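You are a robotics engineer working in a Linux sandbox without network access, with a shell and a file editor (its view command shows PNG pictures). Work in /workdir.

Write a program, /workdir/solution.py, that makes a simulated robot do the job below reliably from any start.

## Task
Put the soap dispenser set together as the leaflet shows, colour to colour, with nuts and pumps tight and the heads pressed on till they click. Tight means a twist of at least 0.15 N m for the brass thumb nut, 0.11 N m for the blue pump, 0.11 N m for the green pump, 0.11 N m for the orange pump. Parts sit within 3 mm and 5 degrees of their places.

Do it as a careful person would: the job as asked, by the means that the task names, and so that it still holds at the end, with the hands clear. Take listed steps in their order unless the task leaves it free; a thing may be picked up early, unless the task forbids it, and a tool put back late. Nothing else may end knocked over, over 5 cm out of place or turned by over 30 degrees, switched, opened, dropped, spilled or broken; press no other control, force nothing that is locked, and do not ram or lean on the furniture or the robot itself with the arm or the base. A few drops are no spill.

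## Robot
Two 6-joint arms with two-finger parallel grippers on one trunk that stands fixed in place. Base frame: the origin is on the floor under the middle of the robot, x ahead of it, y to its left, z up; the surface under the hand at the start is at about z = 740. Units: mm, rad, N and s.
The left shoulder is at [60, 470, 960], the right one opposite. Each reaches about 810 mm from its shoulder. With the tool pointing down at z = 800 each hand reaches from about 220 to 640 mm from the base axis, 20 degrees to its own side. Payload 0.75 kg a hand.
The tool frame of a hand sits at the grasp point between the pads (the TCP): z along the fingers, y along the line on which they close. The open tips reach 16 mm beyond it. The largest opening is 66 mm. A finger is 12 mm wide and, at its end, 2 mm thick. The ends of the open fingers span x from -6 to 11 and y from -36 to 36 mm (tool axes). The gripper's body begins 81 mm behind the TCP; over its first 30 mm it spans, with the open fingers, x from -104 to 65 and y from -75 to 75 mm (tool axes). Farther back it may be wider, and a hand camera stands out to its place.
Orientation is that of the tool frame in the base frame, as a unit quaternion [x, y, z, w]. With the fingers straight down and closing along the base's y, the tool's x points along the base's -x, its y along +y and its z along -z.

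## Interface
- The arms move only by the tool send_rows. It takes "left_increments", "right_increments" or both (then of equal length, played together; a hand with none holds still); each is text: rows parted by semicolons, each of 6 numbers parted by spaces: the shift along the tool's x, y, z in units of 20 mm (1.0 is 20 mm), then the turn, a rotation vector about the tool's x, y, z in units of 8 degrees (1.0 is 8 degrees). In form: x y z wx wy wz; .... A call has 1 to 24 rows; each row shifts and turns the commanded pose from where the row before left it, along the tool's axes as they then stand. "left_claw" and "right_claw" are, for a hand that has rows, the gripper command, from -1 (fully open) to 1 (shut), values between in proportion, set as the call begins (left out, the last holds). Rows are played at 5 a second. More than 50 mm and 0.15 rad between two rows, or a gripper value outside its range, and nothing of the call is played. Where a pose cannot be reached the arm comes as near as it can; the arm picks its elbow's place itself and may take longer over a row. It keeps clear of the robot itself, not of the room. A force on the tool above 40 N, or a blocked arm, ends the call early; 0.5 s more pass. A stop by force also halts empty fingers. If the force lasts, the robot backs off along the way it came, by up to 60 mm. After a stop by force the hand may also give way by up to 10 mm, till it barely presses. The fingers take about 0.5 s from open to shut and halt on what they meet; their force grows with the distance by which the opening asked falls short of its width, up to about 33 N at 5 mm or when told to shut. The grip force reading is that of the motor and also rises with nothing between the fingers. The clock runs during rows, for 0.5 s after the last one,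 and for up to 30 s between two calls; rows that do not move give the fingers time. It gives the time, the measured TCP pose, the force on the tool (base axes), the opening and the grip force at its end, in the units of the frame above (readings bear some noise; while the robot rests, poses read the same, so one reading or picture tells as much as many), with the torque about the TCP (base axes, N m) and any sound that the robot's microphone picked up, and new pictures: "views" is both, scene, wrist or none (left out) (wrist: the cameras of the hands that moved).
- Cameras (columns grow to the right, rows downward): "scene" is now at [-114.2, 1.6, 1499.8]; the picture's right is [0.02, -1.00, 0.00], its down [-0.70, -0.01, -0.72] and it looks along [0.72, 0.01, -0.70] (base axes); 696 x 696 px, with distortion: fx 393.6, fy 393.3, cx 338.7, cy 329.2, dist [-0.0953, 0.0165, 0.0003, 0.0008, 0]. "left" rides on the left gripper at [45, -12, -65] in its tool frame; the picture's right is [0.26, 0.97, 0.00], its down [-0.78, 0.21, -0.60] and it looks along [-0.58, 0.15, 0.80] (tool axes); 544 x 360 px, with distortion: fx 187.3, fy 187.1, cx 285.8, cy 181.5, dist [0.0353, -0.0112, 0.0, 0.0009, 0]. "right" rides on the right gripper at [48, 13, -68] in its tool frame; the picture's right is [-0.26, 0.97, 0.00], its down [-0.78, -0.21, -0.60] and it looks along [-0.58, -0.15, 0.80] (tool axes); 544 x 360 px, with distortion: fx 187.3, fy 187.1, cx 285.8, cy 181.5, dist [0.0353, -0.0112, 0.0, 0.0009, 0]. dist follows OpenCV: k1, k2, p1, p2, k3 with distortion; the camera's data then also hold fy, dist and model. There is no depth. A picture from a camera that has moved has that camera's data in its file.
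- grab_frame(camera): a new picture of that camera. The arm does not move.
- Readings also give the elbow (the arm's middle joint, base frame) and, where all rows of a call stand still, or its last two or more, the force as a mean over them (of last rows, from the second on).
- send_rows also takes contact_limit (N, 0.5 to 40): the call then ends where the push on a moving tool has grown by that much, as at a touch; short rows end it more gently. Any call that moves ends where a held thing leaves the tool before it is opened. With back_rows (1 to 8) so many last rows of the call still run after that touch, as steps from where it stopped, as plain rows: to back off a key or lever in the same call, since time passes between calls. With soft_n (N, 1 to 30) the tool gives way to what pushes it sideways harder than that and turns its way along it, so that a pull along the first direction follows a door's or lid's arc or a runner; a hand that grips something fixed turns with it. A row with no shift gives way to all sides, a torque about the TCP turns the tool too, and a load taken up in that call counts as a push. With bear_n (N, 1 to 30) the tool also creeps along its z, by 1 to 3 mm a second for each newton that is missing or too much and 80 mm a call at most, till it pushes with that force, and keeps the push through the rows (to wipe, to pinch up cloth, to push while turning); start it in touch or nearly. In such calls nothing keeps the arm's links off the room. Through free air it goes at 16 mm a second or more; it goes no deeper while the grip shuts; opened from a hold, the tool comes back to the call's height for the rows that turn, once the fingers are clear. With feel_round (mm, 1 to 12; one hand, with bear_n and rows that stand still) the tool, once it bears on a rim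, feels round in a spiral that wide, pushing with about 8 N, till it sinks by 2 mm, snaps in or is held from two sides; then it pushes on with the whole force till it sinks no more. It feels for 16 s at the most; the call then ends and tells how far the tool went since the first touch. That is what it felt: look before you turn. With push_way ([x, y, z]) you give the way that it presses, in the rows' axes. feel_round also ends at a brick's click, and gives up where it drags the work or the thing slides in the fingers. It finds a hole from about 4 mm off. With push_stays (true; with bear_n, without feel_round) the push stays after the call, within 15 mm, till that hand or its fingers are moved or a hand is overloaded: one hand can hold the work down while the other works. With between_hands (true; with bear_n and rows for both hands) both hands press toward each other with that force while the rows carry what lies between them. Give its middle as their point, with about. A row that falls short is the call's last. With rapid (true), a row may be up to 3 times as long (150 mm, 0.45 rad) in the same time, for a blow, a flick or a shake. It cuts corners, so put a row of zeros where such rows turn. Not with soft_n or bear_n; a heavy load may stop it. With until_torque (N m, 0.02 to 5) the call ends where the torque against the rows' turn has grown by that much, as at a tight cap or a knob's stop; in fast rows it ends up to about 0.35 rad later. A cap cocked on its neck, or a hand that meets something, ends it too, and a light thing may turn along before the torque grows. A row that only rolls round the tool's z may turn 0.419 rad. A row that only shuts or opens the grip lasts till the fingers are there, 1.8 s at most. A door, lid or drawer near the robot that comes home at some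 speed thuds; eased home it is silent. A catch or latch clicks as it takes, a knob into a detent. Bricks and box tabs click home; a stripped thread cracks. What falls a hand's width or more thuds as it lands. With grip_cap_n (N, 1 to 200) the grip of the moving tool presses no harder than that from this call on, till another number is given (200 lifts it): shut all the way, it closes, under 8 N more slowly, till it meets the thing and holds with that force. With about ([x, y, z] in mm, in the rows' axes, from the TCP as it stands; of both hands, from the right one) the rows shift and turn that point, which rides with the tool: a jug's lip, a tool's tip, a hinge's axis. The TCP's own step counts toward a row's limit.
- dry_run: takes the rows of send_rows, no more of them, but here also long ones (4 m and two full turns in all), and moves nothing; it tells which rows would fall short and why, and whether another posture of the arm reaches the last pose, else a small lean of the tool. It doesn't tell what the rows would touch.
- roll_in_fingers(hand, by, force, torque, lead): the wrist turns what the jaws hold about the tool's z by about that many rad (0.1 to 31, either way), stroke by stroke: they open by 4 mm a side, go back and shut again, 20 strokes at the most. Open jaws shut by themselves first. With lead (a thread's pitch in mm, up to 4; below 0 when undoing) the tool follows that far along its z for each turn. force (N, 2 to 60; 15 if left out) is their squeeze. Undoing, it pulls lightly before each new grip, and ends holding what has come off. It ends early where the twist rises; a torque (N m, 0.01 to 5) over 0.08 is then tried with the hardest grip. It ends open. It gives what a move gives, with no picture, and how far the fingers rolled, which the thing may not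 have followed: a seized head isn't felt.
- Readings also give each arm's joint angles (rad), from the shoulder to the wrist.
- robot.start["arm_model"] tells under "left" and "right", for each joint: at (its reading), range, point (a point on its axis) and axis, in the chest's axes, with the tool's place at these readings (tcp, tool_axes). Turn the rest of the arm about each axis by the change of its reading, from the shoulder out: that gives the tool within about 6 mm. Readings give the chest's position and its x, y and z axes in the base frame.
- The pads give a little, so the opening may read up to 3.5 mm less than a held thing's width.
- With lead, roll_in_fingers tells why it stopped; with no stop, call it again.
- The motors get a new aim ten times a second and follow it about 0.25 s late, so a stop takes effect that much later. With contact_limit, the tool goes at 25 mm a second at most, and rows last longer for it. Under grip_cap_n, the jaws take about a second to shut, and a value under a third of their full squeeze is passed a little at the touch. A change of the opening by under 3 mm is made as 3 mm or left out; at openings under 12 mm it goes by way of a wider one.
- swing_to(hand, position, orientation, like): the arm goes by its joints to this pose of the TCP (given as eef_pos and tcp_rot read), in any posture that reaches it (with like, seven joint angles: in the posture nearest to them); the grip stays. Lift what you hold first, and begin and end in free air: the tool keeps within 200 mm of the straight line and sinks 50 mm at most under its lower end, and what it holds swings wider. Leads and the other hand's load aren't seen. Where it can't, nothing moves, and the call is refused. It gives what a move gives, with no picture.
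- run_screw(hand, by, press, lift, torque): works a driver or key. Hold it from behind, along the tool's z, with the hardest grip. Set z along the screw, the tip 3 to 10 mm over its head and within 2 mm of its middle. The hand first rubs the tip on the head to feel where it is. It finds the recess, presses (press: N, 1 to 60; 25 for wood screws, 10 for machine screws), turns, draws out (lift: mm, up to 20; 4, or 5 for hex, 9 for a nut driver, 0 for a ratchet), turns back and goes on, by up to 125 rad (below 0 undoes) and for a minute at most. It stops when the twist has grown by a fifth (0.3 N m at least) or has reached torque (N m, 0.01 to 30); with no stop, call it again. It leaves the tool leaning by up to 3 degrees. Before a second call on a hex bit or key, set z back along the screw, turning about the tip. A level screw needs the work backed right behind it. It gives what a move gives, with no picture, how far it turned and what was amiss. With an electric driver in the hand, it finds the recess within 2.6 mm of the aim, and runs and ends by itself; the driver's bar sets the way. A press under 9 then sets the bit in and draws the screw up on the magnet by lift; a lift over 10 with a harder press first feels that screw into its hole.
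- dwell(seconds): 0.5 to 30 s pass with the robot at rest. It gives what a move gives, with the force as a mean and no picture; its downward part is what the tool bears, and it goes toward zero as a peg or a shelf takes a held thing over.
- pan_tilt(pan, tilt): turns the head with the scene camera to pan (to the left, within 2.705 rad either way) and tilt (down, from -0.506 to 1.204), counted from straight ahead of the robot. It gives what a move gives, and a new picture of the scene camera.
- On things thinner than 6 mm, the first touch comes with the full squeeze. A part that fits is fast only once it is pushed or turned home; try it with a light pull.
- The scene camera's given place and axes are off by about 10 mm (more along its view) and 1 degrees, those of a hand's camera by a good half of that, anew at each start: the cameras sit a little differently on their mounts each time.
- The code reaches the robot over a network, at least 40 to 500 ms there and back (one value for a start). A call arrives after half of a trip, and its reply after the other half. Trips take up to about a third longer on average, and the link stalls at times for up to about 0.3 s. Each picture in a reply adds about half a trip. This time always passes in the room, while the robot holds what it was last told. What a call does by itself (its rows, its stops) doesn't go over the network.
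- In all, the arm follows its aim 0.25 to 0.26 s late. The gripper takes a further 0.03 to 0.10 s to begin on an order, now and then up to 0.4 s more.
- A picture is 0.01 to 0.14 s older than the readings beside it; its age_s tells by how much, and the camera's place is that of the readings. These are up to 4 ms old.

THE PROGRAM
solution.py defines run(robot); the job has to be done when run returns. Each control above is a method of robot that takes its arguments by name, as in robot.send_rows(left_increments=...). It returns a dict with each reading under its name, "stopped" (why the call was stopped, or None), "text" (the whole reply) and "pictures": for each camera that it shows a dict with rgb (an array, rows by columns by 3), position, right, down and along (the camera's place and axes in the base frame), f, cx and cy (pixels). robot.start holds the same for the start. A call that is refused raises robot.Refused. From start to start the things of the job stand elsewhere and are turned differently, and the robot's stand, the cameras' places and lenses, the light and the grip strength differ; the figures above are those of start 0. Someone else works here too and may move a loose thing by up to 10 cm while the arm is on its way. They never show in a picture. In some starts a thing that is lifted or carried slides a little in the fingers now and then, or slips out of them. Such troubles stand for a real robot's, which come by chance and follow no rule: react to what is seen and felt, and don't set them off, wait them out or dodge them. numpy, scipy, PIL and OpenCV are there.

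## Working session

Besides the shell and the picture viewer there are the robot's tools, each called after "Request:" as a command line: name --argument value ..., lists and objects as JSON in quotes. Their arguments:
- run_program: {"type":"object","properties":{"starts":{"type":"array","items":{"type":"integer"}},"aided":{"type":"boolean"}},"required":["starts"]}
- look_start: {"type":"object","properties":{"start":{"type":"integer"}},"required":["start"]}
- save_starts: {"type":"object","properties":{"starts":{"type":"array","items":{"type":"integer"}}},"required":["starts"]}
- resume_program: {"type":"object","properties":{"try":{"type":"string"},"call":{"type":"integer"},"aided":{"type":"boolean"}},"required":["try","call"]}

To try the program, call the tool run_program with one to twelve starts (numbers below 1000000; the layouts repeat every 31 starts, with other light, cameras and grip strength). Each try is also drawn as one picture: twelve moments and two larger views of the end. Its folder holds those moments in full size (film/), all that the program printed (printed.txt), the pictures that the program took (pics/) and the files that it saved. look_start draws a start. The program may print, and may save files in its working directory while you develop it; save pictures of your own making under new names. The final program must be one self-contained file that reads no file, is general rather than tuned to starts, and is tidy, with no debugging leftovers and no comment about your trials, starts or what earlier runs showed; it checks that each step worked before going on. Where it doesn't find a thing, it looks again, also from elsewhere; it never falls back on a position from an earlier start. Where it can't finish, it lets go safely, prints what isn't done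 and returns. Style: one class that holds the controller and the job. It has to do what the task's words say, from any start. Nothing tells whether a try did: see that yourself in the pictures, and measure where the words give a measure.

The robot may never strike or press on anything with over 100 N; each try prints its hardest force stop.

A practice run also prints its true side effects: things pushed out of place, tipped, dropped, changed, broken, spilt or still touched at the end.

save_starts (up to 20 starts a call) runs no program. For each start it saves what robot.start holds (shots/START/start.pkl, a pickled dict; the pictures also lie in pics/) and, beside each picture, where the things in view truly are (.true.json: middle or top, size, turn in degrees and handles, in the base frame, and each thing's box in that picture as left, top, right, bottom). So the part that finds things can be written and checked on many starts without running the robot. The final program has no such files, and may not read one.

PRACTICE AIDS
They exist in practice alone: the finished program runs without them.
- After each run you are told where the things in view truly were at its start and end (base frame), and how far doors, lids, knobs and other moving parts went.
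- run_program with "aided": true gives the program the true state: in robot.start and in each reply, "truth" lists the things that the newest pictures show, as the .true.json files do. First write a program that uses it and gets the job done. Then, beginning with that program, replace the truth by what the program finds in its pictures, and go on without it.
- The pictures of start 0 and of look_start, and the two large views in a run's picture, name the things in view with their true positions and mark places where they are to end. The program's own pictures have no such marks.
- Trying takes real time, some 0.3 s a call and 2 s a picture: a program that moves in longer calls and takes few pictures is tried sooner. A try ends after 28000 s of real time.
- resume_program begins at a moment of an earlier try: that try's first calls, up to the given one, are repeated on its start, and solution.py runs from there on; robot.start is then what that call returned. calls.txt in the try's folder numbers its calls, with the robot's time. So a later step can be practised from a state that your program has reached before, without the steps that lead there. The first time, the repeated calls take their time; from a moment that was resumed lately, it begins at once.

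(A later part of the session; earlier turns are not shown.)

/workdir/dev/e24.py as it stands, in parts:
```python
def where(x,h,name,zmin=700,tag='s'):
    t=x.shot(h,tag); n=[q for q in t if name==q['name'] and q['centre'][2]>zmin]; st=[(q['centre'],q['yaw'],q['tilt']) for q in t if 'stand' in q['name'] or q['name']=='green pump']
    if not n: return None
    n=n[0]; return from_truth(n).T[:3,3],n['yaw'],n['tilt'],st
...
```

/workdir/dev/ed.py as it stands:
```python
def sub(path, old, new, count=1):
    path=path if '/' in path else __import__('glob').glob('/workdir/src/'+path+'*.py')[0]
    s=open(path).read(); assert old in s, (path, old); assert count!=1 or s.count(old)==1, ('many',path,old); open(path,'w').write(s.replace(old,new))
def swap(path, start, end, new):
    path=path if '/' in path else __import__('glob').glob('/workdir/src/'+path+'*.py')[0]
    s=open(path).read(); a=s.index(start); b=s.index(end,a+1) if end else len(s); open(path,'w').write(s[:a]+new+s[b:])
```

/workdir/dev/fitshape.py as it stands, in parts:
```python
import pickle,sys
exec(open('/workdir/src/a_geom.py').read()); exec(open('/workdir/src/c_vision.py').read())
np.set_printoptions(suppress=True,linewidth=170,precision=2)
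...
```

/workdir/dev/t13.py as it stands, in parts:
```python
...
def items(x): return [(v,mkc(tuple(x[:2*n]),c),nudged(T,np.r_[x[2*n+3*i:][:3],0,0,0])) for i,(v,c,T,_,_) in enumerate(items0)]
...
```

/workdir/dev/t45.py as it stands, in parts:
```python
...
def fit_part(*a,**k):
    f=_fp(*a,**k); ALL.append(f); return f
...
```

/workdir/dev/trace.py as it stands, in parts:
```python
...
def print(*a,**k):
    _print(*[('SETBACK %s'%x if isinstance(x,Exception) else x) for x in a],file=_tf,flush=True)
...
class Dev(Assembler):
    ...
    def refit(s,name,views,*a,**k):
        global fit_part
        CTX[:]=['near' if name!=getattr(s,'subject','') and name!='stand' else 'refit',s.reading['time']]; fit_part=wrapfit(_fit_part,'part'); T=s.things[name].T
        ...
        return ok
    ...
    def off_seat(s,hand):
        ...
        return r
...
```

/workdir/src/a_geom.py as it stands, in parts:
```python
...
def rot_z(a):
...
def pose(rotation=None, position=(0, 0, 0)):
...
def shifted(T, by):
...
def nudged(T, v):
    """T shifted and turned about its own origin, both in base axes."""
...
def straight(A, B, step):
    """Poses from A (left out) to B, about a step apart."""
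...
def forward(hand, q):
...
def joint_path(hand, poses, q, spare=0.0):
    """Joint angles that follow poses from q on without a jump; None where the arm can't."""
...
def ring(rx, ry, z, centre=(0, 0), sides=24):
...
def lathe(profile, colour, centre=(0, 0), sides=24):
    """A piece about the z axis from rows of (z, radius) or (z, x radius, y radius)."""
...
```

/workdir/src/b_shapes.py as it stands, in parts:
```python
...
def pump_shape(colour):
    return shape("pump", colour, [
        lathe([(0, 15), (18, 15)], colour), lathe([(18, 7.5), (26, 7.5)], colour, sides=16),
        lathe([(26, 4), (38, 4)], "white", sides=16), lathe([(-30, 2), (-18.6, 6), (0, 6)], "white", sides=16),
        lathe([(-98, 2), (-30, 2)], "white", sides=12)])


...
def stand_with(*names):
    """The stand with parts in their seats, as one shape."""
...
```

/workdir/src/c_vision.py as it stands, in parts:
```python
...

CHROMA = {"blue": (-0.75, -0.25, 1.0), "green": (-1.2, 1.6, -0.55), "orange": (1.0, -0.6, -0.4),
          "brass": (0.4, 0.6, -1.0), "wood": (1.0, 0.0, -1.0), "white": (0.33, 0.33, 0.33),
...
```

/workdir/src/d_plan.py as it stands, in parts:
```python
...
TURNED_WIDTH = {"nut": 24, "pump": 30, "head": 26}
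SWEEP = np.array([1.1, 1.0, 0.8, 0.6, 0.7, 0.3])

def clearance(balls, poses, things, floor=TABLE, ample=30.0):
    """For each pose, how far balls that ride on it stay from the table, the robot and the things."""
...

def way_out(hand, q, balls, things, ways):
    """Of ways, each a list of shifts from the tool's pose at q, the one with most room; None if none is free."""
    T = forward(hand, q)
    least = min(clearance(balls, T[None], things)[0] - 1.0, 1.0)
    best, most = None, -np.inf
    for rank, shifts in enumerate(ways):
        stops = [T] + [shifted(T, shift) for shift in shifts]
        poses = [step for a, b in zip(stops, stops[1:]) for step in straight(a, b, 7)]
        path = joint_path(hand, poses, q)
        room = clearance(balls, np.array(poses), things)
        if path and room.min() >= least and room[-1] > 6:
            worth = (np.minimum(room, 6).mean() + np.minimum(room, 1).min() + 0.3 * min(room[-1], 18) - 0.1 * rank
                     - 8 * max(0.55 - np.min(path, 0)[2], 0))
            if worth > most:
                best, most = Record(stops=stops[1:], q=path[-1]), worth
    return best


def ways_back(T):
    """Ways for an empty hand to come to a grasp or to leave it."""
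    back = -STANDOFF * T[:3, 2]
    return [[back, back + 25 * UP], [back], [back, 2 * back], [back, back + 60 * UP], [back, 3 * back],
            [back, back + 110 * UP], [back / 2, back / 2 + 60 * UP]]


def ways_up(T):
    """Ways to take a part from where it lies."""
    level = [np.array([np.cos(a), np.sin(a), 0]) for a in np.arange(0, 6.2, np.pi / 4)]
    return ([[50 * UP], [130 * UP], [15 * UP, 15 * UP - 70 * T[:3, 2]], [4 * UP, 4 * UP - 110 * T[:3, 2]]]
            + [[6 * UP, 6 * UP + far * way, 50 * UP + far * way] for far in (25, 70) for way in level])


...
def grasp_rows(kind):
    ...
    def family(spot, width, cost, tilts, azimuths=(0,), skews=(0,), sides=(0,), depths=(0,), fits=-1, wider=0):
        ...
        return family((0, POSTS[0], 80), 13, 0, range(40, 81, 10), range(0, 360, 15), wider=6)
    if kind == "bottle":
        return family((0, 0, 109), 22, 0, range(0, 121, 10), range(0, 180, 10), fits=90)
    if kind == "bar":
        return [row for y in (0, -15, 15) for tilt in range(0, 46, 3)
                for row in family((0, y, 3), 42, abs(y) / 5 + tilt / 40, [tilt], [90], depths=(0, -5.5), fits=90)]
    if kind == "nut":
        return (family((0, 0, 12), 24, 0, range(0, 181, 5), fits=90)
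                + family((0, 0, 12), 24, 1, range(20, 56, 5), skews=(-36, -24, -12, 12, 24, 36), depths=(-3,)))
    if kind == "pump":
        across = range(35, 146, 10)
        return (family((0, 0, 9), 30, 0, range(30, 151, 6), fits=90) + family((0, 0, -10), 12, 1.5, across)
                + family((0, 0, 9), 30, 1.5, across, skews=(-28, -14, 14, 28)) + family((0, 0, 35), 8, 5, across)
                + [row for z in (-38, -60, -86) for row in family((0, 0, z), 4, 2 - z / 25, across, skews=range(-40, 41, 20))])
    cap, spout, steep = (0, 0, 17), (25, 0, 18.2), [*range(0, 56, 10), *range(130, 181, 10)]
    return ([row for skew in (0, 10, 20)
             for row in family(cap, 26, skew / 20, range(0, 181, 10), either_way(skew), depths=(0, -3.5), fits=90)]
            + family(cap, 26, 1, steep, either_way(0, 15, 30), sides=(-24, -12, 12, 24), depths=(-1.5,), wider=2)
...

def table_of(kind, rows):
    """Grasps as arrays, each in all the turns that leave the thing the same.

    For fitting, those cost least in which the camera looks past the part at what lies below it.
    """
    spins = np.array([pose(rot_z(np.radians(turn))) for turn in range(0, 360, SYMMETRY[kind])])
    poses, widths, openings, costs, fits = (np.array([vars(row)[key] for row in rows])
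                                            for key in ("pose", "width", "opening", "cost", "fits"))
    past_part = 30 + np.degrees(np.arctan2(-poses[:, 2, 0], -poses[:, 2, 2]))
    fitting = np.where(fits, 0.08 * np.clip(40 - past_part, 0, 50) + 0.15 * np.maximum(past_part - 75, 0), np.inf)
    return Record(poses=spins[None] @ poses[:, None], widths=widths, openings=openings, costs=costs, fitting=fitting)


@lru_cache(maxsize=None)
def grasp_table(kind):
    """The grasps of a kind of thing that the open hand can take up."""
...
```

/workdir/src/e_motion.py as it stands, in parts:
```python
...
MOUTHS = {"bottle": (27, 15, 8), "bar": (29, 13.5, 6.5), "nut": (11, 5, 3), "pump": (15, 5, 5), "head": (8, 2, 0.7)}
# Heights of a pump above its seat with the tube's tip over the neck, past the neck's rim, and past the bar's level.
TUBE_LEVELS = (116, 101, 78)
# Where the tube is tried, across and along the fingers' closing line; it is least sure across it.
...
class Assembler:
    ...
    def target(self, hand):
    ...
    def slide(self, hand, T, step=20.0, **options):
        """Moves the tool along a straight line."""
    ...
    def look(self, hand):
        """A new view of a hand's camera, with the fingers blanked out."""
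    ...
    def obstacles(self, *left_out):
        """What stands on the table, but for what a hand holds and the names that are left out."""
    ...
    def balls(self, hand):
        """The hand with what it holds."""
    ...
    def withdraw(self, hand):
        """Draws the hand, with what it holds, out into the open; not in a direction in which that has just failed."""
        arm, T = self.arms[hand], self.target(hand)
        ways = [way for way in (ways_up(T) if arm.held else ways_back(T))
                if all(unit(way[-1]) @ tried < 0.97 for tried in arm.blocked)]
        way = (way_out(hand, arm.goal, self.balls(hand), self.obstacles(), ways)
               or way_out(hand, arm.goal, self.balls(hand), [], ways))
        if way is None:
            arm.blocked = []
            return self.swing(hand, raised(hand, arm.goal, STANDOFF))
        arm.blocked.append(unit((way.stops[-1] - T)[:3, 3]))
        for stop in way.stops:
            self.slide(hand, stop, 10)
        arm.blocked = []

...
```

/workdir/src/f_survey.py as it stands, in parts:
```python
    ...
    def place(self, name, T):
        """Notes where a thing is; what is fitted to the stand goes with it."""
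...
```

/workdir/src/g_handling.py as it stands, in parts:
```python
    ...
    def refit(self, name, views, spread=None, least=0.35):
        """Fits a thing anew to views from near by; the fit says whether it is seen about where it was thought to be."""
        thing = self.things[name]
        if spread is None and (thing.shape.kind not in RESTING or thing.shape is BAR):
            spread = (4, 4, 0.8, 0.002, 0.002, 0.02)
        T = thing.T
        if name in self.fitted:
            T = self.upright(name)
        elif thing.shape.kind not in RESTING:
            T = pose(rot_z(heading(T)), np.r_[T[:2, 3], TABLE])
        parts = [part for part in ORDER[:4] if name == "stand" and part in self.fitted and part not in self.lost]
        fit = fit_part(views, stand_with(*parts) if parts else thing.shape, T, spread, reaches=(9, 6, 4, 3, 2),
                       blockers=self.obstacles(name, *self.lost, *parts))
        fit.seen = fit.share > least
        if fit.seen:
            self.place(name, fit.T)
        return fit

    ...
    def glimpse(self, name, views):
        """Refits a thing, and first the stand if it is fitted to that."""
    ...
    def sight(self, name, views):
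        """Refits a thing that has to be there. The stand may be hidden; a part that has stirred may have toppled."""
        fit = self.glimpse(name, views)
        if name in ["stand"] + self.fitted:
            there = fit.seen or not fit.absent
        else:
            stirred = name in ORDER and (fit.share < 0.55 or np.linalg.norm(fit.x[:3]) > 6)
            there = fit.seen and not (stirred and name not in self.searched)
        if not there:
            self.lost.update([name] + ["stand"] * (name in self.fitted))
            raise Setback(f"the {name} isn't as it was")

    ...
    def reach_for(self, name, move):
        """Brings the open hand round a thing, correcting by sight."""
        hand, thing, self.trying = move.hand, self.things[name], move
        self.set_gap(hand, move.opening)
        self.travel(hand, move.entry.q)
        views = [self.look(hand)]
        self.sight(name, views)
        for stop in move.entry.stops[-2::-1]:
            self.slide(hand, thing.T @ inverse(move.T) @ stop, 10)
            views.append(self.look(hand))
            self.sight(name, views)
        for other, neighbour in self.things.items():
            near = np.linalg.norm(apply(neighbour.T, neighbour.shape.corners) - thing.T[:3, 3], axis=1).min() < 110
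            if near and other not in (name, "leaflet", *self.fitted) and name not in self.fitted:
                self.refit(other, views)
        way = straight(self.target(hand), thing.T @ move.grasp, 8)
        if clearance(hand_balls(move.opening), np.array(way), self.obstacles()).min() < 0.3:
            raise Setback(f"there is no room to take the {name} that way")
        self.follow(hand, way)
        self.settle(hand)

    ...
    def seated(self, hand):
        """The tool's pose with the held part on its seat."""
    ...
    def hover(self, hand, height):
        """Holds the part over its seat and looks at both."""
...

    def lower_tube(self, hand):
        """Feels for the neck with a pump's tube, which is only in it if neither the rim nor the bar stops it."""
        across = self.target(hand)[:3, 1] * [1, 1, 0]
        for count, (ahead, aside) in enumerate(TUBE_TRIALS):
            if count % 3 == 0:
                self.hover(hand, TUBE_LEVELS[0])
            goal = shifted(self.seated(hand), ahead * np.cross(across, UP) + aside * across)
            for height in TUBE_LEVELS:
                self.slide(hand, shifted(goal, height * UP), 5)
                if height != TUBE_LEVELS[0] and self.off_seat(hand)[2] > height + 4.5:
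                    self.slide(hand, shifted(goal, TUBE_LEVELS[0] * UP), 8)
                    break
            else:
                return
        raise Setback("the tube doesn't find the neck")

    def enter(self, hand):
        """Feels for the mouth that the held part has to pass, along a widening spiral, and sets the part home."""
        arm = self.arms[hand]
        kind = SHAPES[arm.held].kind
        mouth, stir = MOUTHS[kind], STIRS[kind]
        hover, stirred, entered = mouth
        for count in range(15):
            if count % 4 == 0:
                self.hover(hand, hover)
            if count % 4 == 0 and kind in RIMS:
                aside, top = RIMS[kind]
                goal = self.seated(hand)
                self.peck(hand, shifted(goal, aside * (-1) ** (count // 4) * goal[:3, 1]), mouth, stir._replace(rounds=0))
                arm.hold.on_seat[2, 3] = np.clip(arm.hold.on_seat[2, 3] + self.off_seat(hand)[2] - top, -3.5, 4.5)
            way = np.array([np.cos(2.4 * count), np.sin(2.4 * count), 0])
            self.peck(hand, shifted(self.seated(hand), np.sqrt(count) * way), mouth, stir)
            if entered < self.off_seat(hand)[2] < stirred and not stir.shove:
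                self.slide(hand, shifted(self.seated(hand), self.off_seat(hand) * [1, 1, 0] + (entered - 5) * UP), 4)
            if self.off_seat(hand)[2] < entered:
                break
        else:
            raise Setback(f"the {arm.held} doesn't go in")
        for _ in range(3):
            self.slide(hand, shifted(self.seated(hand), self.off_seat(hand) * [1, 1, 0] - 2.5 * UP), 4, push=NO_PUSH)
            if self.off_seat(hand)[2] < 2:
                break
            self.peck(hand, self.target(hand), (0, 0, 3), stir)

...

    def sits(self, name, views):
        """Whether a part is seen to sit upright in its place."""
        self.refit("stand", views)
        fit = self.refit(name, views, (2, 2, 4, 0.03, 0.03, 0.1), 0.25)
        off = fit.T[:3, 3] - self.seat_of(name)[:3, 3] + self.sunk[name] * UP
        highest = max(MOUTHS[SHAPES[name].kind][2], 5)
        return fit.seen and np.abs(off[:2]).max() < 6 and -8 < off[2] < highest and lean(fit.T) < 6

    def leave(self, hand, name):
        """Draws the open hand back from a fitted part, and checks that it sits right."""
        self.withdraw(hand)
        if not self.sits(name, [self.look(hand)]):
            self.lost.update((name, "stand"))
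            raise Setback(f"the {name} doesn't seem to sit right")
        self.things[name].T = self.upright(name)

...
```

```bash
cd /workdir && cat dev/ed.py && cat dev/trace.py && cat mk.py && cat dev/s.sh && cat dev/t40.py && cat dev/t25.py
```

```text
def sub(path, old, new, count=1):
    path=path if '/' in path else __import__('glob').glob('/workdir/src/'+path+'*.py')[0]
    s=open(path).read(); assert old in s, (path, old); assert count!=1 or s.count(old)==1, ('many',path,old); open(path,'w').write(s.replace(old,new))
def swap(path, start, end, new):
    path=path if '/' in path else __import__('glob').glob('/workdir/src/'+path+'*.py')[0]
    s=open(path).read(); a=s.index(start); b=s.index(end,a+1) if end else len(s); open(path,'w').write(s[:a]+new+s[b:])

import sys, pickle, time, traceback, base64, zlib
np.set_printoptions(suppress=True,linewidth=200,precision=1)
_print=print; _tf=open('trace.txt','w')
def print(*a,**k):
    _print(*[('SETBACK %s'%x if isinstance(x,Exception) else x) for x in a],file=_tf,flush=True)
STATE=globals().get('STATE'); STOP=globals().get('STOP'); TRIES=globals().get('TRIES',1); SHOTS=globals().get('SHOTS',())
SHN={id(v):k for k,v in {**SHAPES,'leaflet':LEAFLET,'rest':REST}.items()}
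SHI={**SHAPES,'leaflet':LEAFLET,'rest':REST}
LOG=[]; CTX=['']; FITS=[]
def tname(n):
    c,k=(n.split()+[''])[:2]
    return {'bottle':c+' dispenser bottle','nut':'brass thumb nut','head':c+' pump head'}.get(k,{'stand':'dispenser stand','rest':'bar rest'}.get(n,n))
def wrapfit(f,tag):
    def g(views,shape,*a,**k):
        fit=f(views,shape,*a,**k)
        if CTX[0]: FITS.append((tag,fit.share,fit.swell))
        if CTX[0] and ('all' in SHOTS or shape.kind in SHOTS or (fit.share<.4 and CTX[0]!='near')):
            v=views if tag=='grip' else views[-1]; c=Record(**vars(v)); c.layers={}; c.match=None; c.rgb=v.rgb.clip(0,255).round().astype('uint8')
            LOG.append(dict(tag=tag,ctx=CTX[0],view=c,shape=SHN.get(id(shape),'stand'),T=fit.T,share=fit.share,args=[x for x in a if isinstance(x,np.ndarray)],time=CTX[1]))
        return fit
    return g
fit_grip=wrapfit(fit_grip,'grip'); _fit_part=fit_part
class Stop(Exception): pass
class Dev(Assembler):
    def __init__(s,robot):
        super().__init__(robot); s.truth=[]; s.t0=time.time(); s.depth=0; s.calls=0
        if STATE:
            d=pickle.loads(zlib.decompress(base64.b64decode(STATE)))
            for t in d['things'].values(): t.shape=SHI[t.shape]
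            vars(s).update(d)
            for t in s.things.values(): t.T[:3,:3]=Rotation.from_matrix(t.T[:3,:3]).as_matrix()
    def p(s,*a): print('%4.0f'%s.reading['time'],' '*s.depth+str(a[0]),*a[1:],flush=True)
    def note(s,r):
        if r.get('truth'): s.truth=r['truth']
        if 'time' in r:
            ex=[l for l in r['text'].split('\n') if ('leant' in l or 'heard' in l or 'touch' in l)]
            if ex: print('     !',*ex)
        return super().note(r)
    def true(s,name,near=None):
        c=[t for t in s.truth if t['name']==tname(name)]
        if not c: return None
        near=s.things[name].T[:3,3] if near is None else near
        return min(c,key=lambda t:np.linalg.norm(np.array(t['centre'])-near))
    def err(s,name):
        t=s.true(name)
        if t is None: return '?'
        th=s.things[name]; sh=STAND if th.shape.kind=='stand' else th.shape
        return '%s l%.0f/%s'%(apply(th.T,(sh.low+sh.high)/2)-t['centre'],lean(th.T),t['tilt'])
    def rel(s,name):
        t,st=s.true(name),s.true('stand')
        if t is None or st is None: return '?'
        R=rot_z(np.radians(st['yaw']+90)); return '%s yaw %s tilt %s stand %s %s'%(R.T@(np.array(t['centre'])-st['centre'])+[0,-SEATS[name][0],63],t['yaw']-st['yaw'],t['tilt'],st['centre'][:2],st['yaw'])
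    def checkpoint(s,tag):
        d={k:v for k,v in vars(s).items() if k not in('robot','reading','truth','t0','depth','calls')}
        d['things']={k:Record(**{**vars(t),'shape':SHN[id(t.shape)]}) for k,t in s.things.items()}
        pickle.dump(d,open('state_%07.1f_%s.pkl'%(s.reading['time'],tag.replace(' ','_')),'wb'))
    def measure_grip(s,hand,view):
        CTX[:]=['grip',s.reading['time']]; a=s.arms[hand]; g=a.grip; n=a.held; FITS.append(('',0,0))
        try: super().measure_grip(hand,view)
        finally:
            CTX[0]=''; d=to_vector(pose(None,-PAD)@a.grip@inverse(g)@pose(None,PAD))
            s.p('grip %.2f/%.1f gap %.1f'%(*FITS[-1][1:],s.gap(hand)),'d',d[:3],np.degrees(d[3:]).round(),'err',s.err(n))
    def refit(s,name,views,*a,**k):
        global fit_part
        CTX[:]=['near' if name!=getattr(s,'subject','') and name!='stand' else 'refit',s.reading['time']]; fit_part=wrapfit(_fit_part,'part'); T=s.things[name].T
        try: ok=super().refit(name,views,*a,**k)
        finally: CTX[0]=''; fit_part=_fit_part
        if not getattr(s,'quiet',0) or not ok.seen: s.p('refit',name,'%.2f/%.1f'%FITS[-1][1:],'d',s.things[name].T[:3,3]-T[:3,3],'err',s.err(name))
        return ok
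    def peck(s,hand,goal,*a):
        super().peck(hand,goal,*a); n=s.arms[hand].held
        s.p('peck',(s.tool(hand)@s.arms[hand].grip)[:3,3]-s.seat_of(n)[:3,3])
    def off_seat(s,hand):
        r=super().off_seat(hand)
        if sys._getframe(1).f_code.co_name=='lower_tube': s.p('tube',r,'aim',((s.target(hand)-s.seated(hand))@s.arms[hand].grip)[:3,3],'F',np.array(s.reading[hand+'_wrist_force']))
        return r
    def swing_round(s,hand,axis,angle,*a,**o):
        r=super().swing_round(hand,axis,angle,*a,**o)
        if 'until_torque' in o and (s.reading['stopped'] or o['until_torque']>SNUG) or not s.quiet or 0: s.p('turn %.0f/%.0f %s gap %.1f/%.0f'%(np.degrees(r),np.degrees(angle),o.get('until_torque',''),s.gap(hand),s.reading[hand+'_finger_force']),s.rel(s.subject),(s.true(s.subject.split()[0]+' bottle') or {}).get('yaw',''))
        return r
    def attempt(s,step,*a):
        tag=step.__name__+' '+(a[0] if a and isinstance(a[0],str) else '')
        if s.things and not (s.fitted and 'keep' in tag) and not (a and a[0] in s.done): s.checkpoint(tag)
        if STOP and STOP in tag: raise Stop
        if TRIES==1: return step(*a)
        return super().attempt(step,*a)
    def search(s,name):
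        try: super().search(name)
        except Setback as e:
            s.nf=getattr(s,'nf',0)+('to be found' in str(e))
            if s.nf>1: print(e); raise Stop
            raise
        s.p('found',name,s.err(name))
    def recover(s):
        s.checkpoint('recover'); super().recover()
    def survey(s):
        if not s.homes: super().survey()
    def keep_in_reach(s,name):
        if not s.fitted: super().keep_in_reach(name)
    def fit(s,name):
        if name not in s.done: super().fit(name); s.p('DONE',name,s.rel(name),'bottle',(s.true(name.split()[0]+' bottle') or {}).get('yaw',''),'real %.0f'%(time.time()-s.t0))
def mv(m): return '%s c%.0f w%d tilt%.0f e%.2f%s'%(m.hand,m.cost,m.width,180-lean(forward(m.hand,m.q)),m.q[2],' turn%.0f'%np.degrees(m.angle) if hasattr(m,'angle') else '')
def traced(name):
    f=getattr(Dev,name)
    def g(s,*a,**k):
        s.p(name.upper(),*[x if isinstance(x,(str,int)) else mv(x) for x in a if isinstance(x,(str,int)) or hasattr(x,'cost')]); s.depth+=1
        if a and isinstance(a[0],str) and a[0] in s.things: s.subject=a[0]
        q=getattr(s,'quiet',0); s.quiet=name=='tighten'
        try: return f(s,*a,**k)
        finally: s.depth-=1; s.quiet=q
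    g.__name__=name; setattr(Dev,name,g)
for n in ('peek','reach_for','seat','lower_tube','lay_down','tighten','press_on','face_front','search','make_way','recover','leave','press','drag','put_back'):
    if hasattr(Dev,n): traced(n)
def run(robot):
    x=Dev(robot)
    try: x.work()
    except Stop: pass
    except Exception: print(''.join(traceback.format_exc().splitlines(True)[-9:]))
    finally:
        _print(len(x.done),'done; real %.0f'%(time.time()-x.t0)); x.checkpoint('end'); pickle.dump(LOG[-150:],open('log.pkl','wb'))
#!/usr/bin/env python3
"""mk.py [KEY=val ...] [from=RUN:tagpart] : builds the traced solution.py;  mk.py final : the plain one"""
import sys,glob,base64,zlib,re
src=''.join(open(f).read() for f in sorted(glob.glob('/workdir/src/[a-y]_*.py')))
if sys.argv[1:]==['final']: open('/workdir/solution.py','w').write(src+open('/workdir/src/z_run.py').read()); sys.exit()
head='\n'; tail=''
for a in sys.argv[1:]:
    k,v=a.split('=',1)
    if k=='from':
        run,tag=v.split(':'); d=glob.glob('/workdir/runs/'+run+'*')[0]; f=sorted(glob.glob(d+'/state_*'+tag+'*.pkl'))[0]; t=float(f.split('state_')[1].split('_')[0])
        calls=[l.split() for l in open(d+'/calls.txt')]; n=[c[0] for c in calls if c[0].isdigit() and abs(float(c[1])-t)<.11]
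        print('resume',d.split('/')[-1],'call',n,f.split('/')[-1]); head+='STATE=%r\n'%base64.b64encode(zlib.compress(open(f,'rb').read()))
    elif k=='with': tail+=open(v).read()
    else: head+='%s=%s\n'%(k,v)
open('/workdir/solution.py','w').write(src+head+open('/workdir/dev/trace.py').read()+tail)
#!/bin/bash
# s.sh RUN.. : setbacks and endings
for r in "$@"; do for d in /workdir/runs/${r}_*; do echo "== $(basename $d) done $(grep -c ' DONE' $d/trace.txt) last $(grep -E '^ *[0-9]+ ' $d/trace.txt | tail -1 | awk '{print $1}')"
awk '/^ *[0-9]+ /{t=$1} /^ *[0-9]+ +(REACH_FOR|SEAT|LAY_DOWN|TIGHTEN|PRESS_ON|DRAG|SEARCH|LEAVE)/{c=$2" "$3" "$4} /SETBACK|Error|^ +! /{print "  ",t,c,"|",substr($0,1,130)}' $d/trace.txt | grep -v 'heard: snap' | head -${N:-8}; done; done
exec(open('/workdir/dev/v.py').read().split("if __name__")[0])
exec(open('/workdir/dev/top.py').read())
s=state(sys.argv[1],sys.argv[2]); name=sys.argv[3]; th=s.things[name]
x=Assembler.__new__(Assembler); vars(x).update(vars(s)); x.failed=[]
things=x.obstacles(name); tab=grasp_table(th.shape.kind)
print(th.T[:3,3].round(),lean(th.T))
for h in HANDS:
    c,q=hold_costs(h,tab,th.T,things); ok=np.isfinite(c); print(h,ok.sum(),np.unique(tab.widths[ok]),np.sort(c)[:5].round(1))
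    c,q=hold_costs(h,tab,th.T,[]); ok=np.isfinite(c); print(' free',h,ok.sum(),np.unique(tab.widths[ok]),np.sort(c)[:5].round(1))
for o in x.things:
    if o!=name:
        c=pick_cost(th.shape,th.T,x.obstacles(name,o))
        if c<pick_cost(th.shape,th.T,things)-.5: print('  without',o,round(c,1))
mv=pick_moves(th.shape,th.T,x.goals(name),things,None,s.area); print(len(mv),'moves', x.best_pick(name) is not None)
im=topview(s.things); cv2.imwrite('/workdir/v/m.png',np.array(im)[...,::-1])
exec(open('/workdir/dev/w.py').read())
import time
class Fake(Assembler):
    def __init__(s,th):
        s.things=th; s.arms={h:Record(held=None) for h in HANDS}; s.fitted=[]; s.failed=[]; s.dragged={}; s.lost=set()
        s.homes={n:t.T for n,t in th.items()}; s.area=ConvexHull([apply(t.T,t.shape.middle)[:2] for t in s.obstacles('leaflet')]).equations
    def drag(s,name,m):
        f=s.things[name]; mo=m.goal@inverse(f.T); r=[k for k in ORDER if rides_on(f,s.things[k])]
        print('  drag',name,(m.goal-f.T)[:2,3].round(),np.degrees(heading(mo)).round(),m.hand,'c%.0f'%m.cost,r)
        for k in r+[name]: s.things[k].T=mo@s.things[k].T
    def set_aside(s,name,later):
        m=s.best_pick(name,later); print('  aside',name,m and '%s c%.0f w%d'%(m.hand,m.cost,m.width))
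        if m is None: s.make_way(name); return s.set_aside(name,later)
        s.things[name].T=shifted(s.things[name].T,(0,3000,0))
for n in map(int,sys.argv[1:]):
    t0=time.time(); x=Fake(getworld(n)); print(n)
    try:
        for name in ORDER[4:]: x.keep_in_reach(name)
        for k in ORDER: x.things[k].T=x.seat_of(k)
        x.fitted=list(ORDER)
        for k in x.dragged: x.put_back(k)
    except Setback as e: print(' ',e)
    print('  t %.0f'%(time.time()-t0))
```

```bash
cd /workdir && mkdir -p bak && cp -r src bak/src_ctx9
for r in 052 054 055 057; do for d in runs/${r}_*; do grep -E "refit (stand|.* bottle|.* pump) 0\.[0-9]+" $d/trace.txt | awk '{ if ($3=="stand") {n="stand"; s=$4} else {n=$4; s=$5}; split(s,a,"/"); print n, int(a[1]*10)/10}'; done; done | sort | uniq -c | awk '{printf "%s %s:%s  ", $2,$3,$1} END{print ""}'
for r in 052 054 055 057; do grep -c PEEK runs/${r}_*/trace.txt | tr '\n' ' ' | sed 's/runs\///g; s/\/trace.txt//g'; done; echo
grep -h -A4 "PEEK" runs/05[2457]_*/trace.txt | grep -E "refit" | awk '{ if ($3=="stand") {n="stand"; s=$4} else {n=$4; s=$5}; split(s,a,"/"); print n, int(a[1]*10)/10}' | sort | uniq -c
```

```text
bottle 0:128  bottle 0.1:16  bottle 0.2:17  bottle 0.3:12  bottle 0.4:33  bottle 0.5:44  bottle 0.6:143  bottle 0.7:152  bottle 0.8:172  bottle 0.9:35  pump 0:28  pump 0.1:11  pump 0.2:11  pump 0.4:5  pump 0.5:10  pump 0.6:22  pump 0.7:127  pump 0.8:410  pump 0.9:248  stand 0:111  stand 0.1:42  stand 0.2:49  stand 0.3:58  stand 0.4:134  stand 0.5:411  stand 0.6:536  stand 0.7:531  stand 0.8:439  stand 0.9:106  
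052_start62:5 052_start63:3 052_start64:5 052_start65:4 052_start66:5 052_start67:4 052_start69:5 052_start70:5 054_start68:5 054_start71:4 054_start72:5 054_start73:4 054_start74:4 054_start75:5 054_start76:4 054_start77:6 055_start78:4 055_start79:4 055_start80:4 055_start81:4 055_start82:5 055_start83:4 055_start84:4 055_start85:1 057_start116:5 057_start86:0 057_start87:3 057_start88:4 057_start89:3 057_start90:3 057_start91:3 057_start92:4 
     12 bottle 0
      2 bottle 0.1
      3 bottle 0.2
      2 bottle 0.3
      8 bottle 0.4
      8 bottle 0.5
     35 bottle 0.6
      5 bottle 0.7
      2 pump 0.8
     17 stand 0
      3 stand 0.1
      6 stand 0.2
      5 stand 0.3
     18 stand 0.4
     16 stand 0.5
     19 stand 0.6
     46 stand 0.7
     39 stand 0.8
      8 stand 0.9
```

```bash
cd /workdir && cat > /tmp/e1.py <<'EOF'
exec(open('dev/ed.py').read())
# A
sub('d','''                + family((0, 0, 12), 24, 1, range(20, 56, 5), skews=(-36, -24, -12, 12, 24, 36), depths=(-3,)))''',
'''                + family((0, 0, 12), 24, 1, range(20, 56, 5), skews=(-36, -24, -12, 12, 24, 36), depths=(-3,))
                + family((0, 0, 12), 24, 1, range(125, 181, 10), depths=(-4.5,)))''')
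# F
sub('b','''        lathe([(26, 4), (38, 4)], "white", sides=16), lathe([(-30, 2), (-18.6, 6), (0, 6)], "white", sides=16),
        lathe([(-98, 2), (-30, 2)], "white", sides=12)])''','''        lathe([(26, 4), (38, 4)], "plain", sides=16), lathe([(-30, 2), (-18.6, 6), (0, 6)], "plain", sides=16),
        lathe([(-98, 2), (-30, 2)], "plain", sides=12)])''')
import re,glob
for f in glob.glob('src/[bc]_*.py'):
    s=open(f).read(); open(f,'w').write(s.replace('"metal"','"plain"'))
sub('c_vision','''CHROMA = {''','''# What sets a colour off from the table. Things of a plain colour may be lighter or darker than what lies behind them.
CHROMA = {''')
# G
swap('d','def table_of(kind, rows):','@lru_cache(maxsize=None)\ndef grasp_table','''def table_of(kind, rows):
    """Grasps as arrays, each in all the turns that leave the thing the same.

    For fitting, those cost least in which the camera looks past the part at what lies below it.
    """
    spins = np.array([pose(rot_z(np.radians(turn))) for turn in range(0, 360, SYMMETRY[kind])])
    poses, widths, openings, costs, fits = (np.array([vars(row)[key] for row in rows])
                                            for key in ("pose", "width", "opening", "cost", "fits"))
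    camera_dip = np.degrees(np.arctan2(-poses[:, 2, 0], -poses[:, 2, 2]))
    fitting = np.where(fits, np.interp(camera_dip, *(PUMP_VIEW if kind == "pump" else PART_VIEW)), np.inf)
    return Record(poses=spins[None] @ poses[:, None], widths=widths, openings=openings, costs=costs, fitting=fitting)


''')
sub('d','''SWEEP = np.array''','''# Degrees by which the camera's side of the hand dips, and what that costs in fitting. A pump's own collar can hide the neck.
PART_VIEW = ((-40, 10, 45, 180), (4, 0, 0, 20))
PUMP_VIEW = ((-50, -44, 0, 30, 37, 41, 180), (0.5, 2.5, 2.5, 0, 0, 7, 20))
SWEEP = np.array''')
# H
swap('d','def way_out(','def ways_back','''def way_out(hand, q, balls, things, ways, tolerance=1.0):
    """Of ways, each a list of shifts from the tool's pose at q, the one with most room.

    It has to end under the open sky, and may be tighter than its start by a tolerance. None if there is no such way.
    """
    T = forward(hand, q)
    least = min(clearance(balls, T[None], things)[0], 2.0) - tolerance
    best, most = None, -np.inf
    for rank, shifts in enumerate(ways):
        stops = [T] + [shifted(T, shift) for shift in shifts]
        above = clearance(balls, np.array([shifted(stops[-1], rise * UP) for rise in range(0, 121, 20)]), things)
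        if above[0] < 6 or above.min() < 2 or 0.3 * min(above[0], 18) + 7 - 0.1 * rank < most:
            continue
        poses = [step for a, b in zip(stops, stops[1:]) for step in straight(a, b, 7)]
        path = joint_path(hand, poses, q)
        room = clearance(balls, np.array(poses), things) if path else None
        if path and room.min() >= least:
            worth = (np.minimum(room, 6).mean() + np.minimum(room, 1).min() + 0.3 * min(above[0], 18) - 0.1 * rank
                     - 8 * max(0.55 - np.min(path, 0)[2], 0))
            if worth > most:
                best, most = Record(stops=stops[1:], q=path[-1]), worth
    return best


''')
sub('d','''            + [[6 * UP, 6 * UP + far * way, 50 * UP + far * way] for far in (25, 70) for way in level])''',
'''            + [[rise * UP, rise * UP + far * way, (rise + 45) * UP + far * way]
               for rise in (6, 45) for far in (25, 70, 120) for way in level])''')
sub('e','''        way = (way_out(hand, arm.goal, self.balls(hand), self.obstacles(), ways)
               or way_out(hand, arm.goal, self.balls(hand), [], ways))
''','''        way = next(filter(None, (way_out(hand, arm.goal, self.balls(hand), self.obstacles(), ways, tolerance)
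                                 for tolerance in (1, 4, 10, 40))), None)
''')
# J
sub('e','''# Heights of a pump above its seat with the tube's tip over the neck, past the neck's rim, and past the bar's level.
TUBE_LEVELS = (116, 101, 78)''','''# Heights of a pump above its seat with the tube's tip over the neck, past its rim, past the bar's level, and deep inside.
TUBE_LEVELS = (116, 101, 78, 50, 26)''')
swap('g','    def lower_tube(','    def enter(','''    def lower_tube(self, hand):
        """Feels for the neck with a pump's tube, which is only in it if nothing stops it or holds it aside."""
        top, across = TUBE_LEVELS[0], self.target(hand)[:3, 1] * [1, 1, 0]
        for count, (ahead, aside) in enumerate(TUBE_TRIALS):
            if count % 3 == 0:
                self.hover(hand, top)
            trial = ahead * np.cross(across, UP) + aside * across
            for height in TUBE_LEVELS:
                aim = height * UP + trial * np.interp(height, TUBE_LEVELS[:1:-2], (0, 1))
                self.slide(hand, shifted(self.seated(hand), aim), 5)
                miss = self.off_seat(hand) - aim
                if height < top and (miss[2] > 4.5 or np.linalg.norm(miss) > 6):
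                    self.slide(hand, shifted(self.seated(hand), trial + top * UP), 8)
                    break
            else:
                return
        raise Setback("the tube doesn't find the neck")

''')
# K
sub('g','''    def sits(self, name, views):
        """Whether a part is seen to sit upright in its place."""
        self.refit("stand", views)
        fit = self.refit(name, views, (2, 2, 4, 0.03, 0.03, 0.1), 0.25)''','''    def sits(self, name, views, least=0.4):
        """Whether a part is seen to sit upright in its place."""
        self.refit("stand", views)
        fit = self.refit(name, views, (2, 2, 4, 0.03, 0.03, 0.1), least)''')
sub('g','''        if not self.sits(name, [self.look(hand)]):''','''        if not self.sits(name, [self.look(hand)], 0.5):''')
# C
swap('g','''        fit = fit_part(views, stand_with(*parts) if parts''','''        fit.seen = fit.share > least''','''        shape, blockers = stand_with(*parts) if parts else thing.shape, self.obstacles(name, *self.lost, *parts)

        def fit_from(start):
            return fit_part(views, shape, start, spread, reaches=(9, 6, 4, 3, 2), blockers=blockers)

        fit = fit_from(T)
        if name == "stand" and 0.1 < fit.share < 0.5:
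            rivals = [fit_from(nudged(T, np.r_[way, 0, 0, turn])) for way in ring(8, 8, 0, sides=6) for turn in (0.025, -0.025)]
            fit = max([fit] + rivals, key=lambda rival: rival.share + 0.12 * (rival is fit))
''')
sub('g','''                self.refit(other, views)''','''                self.refit(other, views, least=0.5)''')
# D
sub('g','''        """Refits a thing that has to be there. The stand may be hidden; a part that has stirred may have toppled."""
        fit = self.glimpse(name, views)
        if name in ["stand"] + self.fitted:
            there = fit.seen or not fit.absent''','''        """Refits a thing that has to be there.

        The stand may be hidden once it has been looked for; a part that has stirred may have toppled.
        """
        fit = self.glimpse(name, views)
        if name in ["stand"] + self.fitted:
            there = fit.seen or ("stand" in self.searched and not fit.absent)''')
EOF
python /tmp/e1.py && python -c "
import numpy as np
T=(116, 101, 78, 50, 26); print(T[:1:-2], [np.interp(h,T[:1:-2],(0,1)) for h in T])"; grep -n '"white"' src/*
```

```text
(26, 78) [np.float64(1.0), np.float64(1.0), np.float64(1.0), np.float64(0.46153846153846156), np.float64(0.0)]
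src/b_shapes.py:57:LEAFLET = shape("leaflet", "white", [convex([(x + dx, y, z) for x, z in ((0, 0), (134, 265)) for dx in (0, 2)
src/b_shapes.py:58:                                             for y in (-210, 210)], "white")])
src/c_vision.py:5:          "brass": (0.4, 0.6, -1.0), "wood": (1.0, 0.0, -1.0), "white": (0.33, 0.33, 0.33),
src/c_vision.py:247:            image, weight = from_above(view, cv2.GaussianBlur(layer(view, "white"), (0, 0), 0.8), grid)
src/c_wsearch.py:61:        tube, left, right = np.split(sample(layer(view, "white"), pixels), 3, 1)
```

```bash
cd /workdir && cat > /tmp/e2.py <<'EOF'
exec(open('dev/ed.py').read())
sub('e','''# Heights of a pump above its seat with the tube's tip over the neck, past its rim, past the bar's level, and deep inside.
TUBE_LEVELS = (116, 101, 78, 50, 26)
# Where the tube is tried, across and along the fingers' closing line; it is least sure across it.
''','''# Heights of a pump above its seat with the tube's tip over the neck, past its rim, past the bar's level and deep inside,
# each with the share of a trial's offset that is kept there.
TUBE_LEVELS = {116: 1, 101: 1, 78: 1, 50: 0.5, 26: 0}
# The offsets at which the tube is tried, across and along the fingers' closing line; it is least sure across it.
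''')
sub('g','top, across = TUBE_LEVELS[0],','top, across = max(TUBE_LEVELS),')
sub('g','''            for height in TUBE_LEVELS:
                aim = height * UP + trial * np.interp(height, TUBE_LEVELS[:1:-2], (0, 1))
''','''            for height, share in TUBE_LEVELS.items():
                aim = height * UP + share * trial
''')
EOF
python /tmp/e2.py
for r in 052 054 055 057; do for d in runs/${r}_*; do awk -v d=$d '/(REACH_FOR|SEAT|LAY_DOWN|PRESS_ON|FACE_FRONT)/{k=$4; c=$2} / grip /{split($3,a,"/"); print k, int(a[1]*10)/10}' $d/trace.txt; done; done | sort | uniq -c | awk '{printf "%s %s:%s  ", $2,$3,$1} END{print ""}'
for r in 052 054 055 057; do for d in runs/${r}_*; do awk -v d=$d '/(REACH_FOR|SEAT|LAY_DOWN|PRESS_ON|FACE_FRONT)/{k=$3" "$4; c=$2} / grip /{split($3,a,"/"); if (a[1]<0.31) print d, c, k}' $d/trace.txt; done; done | uniq -c
```

```text
0.6 :1  0.8 :1  bar 0.2:1  bar 0.3:11  bar 0.4:16  bar 0.5:5  bar 0.6:27  bar 0.7:38  bar 0.8:55  bar 0.9:20  bottle 0.4:10  bottle 0.5:42  bottle 0.6:127  bottle 0.7:204  bottle 0.8:90  bottle 0.9:1  c10 0.5:1  c11 0.8:2  c12 0.5:1  c12 0.7:1  c13 0.3:1  c15 0.5:1  c16 0.8:13  c16 0.9:3  c3 0.3:1  c6 0.6:1  c6 0.7:2  c6 0.8:5  c7 0:1  c7 0.2:1  c7 0.6:2  c7 0.7:3  c7 0.8:3  c8 0.4:1  c8 0.5:1  c8 0.6:3  c8 0.7:5  c8 0.8:5  c9 0:1  c9 0.4:1  c9 0.5:2  c9 0.6:3  c9 0.7:6  c9 0.8:1  head 0.3:8  head 0.4:28  head 0.5:77  head 0.6:200  head 0.7:229  head 0.8:204  head 0.9:1  holder 0:17  left 0:8  left 0.5:4  left 0.6:7  left 0.7:28  left 0.8:6  nut 0.3:6  nut 0.4:12  nut 0.5:14  nut 0.6:34  nut 0.7:101  nut 0.8:108  pump 0:8  pump 0.1:5  pump 0.2:19  pump 0.3:55  pump 0.4:107  pump 0.5:95  pump 0.6:123  pump 0.7:109  pump 0.8:85  pump 0.9:14  right 0:3  right 0.2:1  right 0.3:2  right 0.4:2  right 0.5:3  right 0.6:5  right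 0.7:7  right 0.8:9  
      1 runs/052_start62 REACH_FOR pump holder
      2 runs/052_start62 SEAT blue pump
      2 runs/052_start62 REACH_FOR orange pump
      1 runs/052_start62 LAY_DOWN right c7
      1 runs/052_start62 REACH_FOR pump holder
      1 runs/052_start63 REACH_FOR pump holder
      7 runs/052_start63 REACH_FOR stand left
      4 runs/052_start63 SEAT blue pump
      1 runs/052_start63 REACH_FOR stand left
      1 runs/052_start64 SEAT blue pump
      1 runs/052_start65 REACH_FOR blue pump
      1 runs/052_start65 LAY_DOWN right c7
      2 runs/052_start65 SEAT blue pump
      3 runs/052_start66 REACH_FOR pump holder
      1 runs/052_start70 REACH_FOR stand right
      3 runs/052_start70 REACH_FOR pump holder
      2 runs/054_start71 REACH_FOR orange pump
      1 runs/054_start71 LAY_DOWN right c9
      1 runs/054_start73 REACH_FOR stand right
      1 runs/054_start74 REACH_FOR pump holder
      1 runs/054_start74 SEAT blue pump
      1 runs/054_start74 REACH_FOR pump holder
      1 runs/054_start75 REACH_FOR pump holder
      3 runs/054_start75 SEAT blue pump
      1 runs/054_start75 REACH_FOR green pump
      1 runs/054_start75 REACH_FOR pump holder
      2 runs/054_start76 SEAT blue pump
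      1 runs/055_start83 REACH_FOR pump holder
      4 runs/055_start83 SEAT blue pump
      1 runs/055_start83 REACH_FOR pump holder
      1 runs/055_start84 SEAT blue pump
      1 runs/055_start84 LAY_DOWN right right
      2 runs/057_start116 REACH_FOR pump holder
      1 runs/057_start89 LAY_DOWN right right
      2 runs/057_start90 SEAT blue pump
      1 runs/057_start92 SEAT neck bar
      7 runs/057_start92 SEAT blue pump
      1 runs/057_start92 LAY_DOWN right right
```

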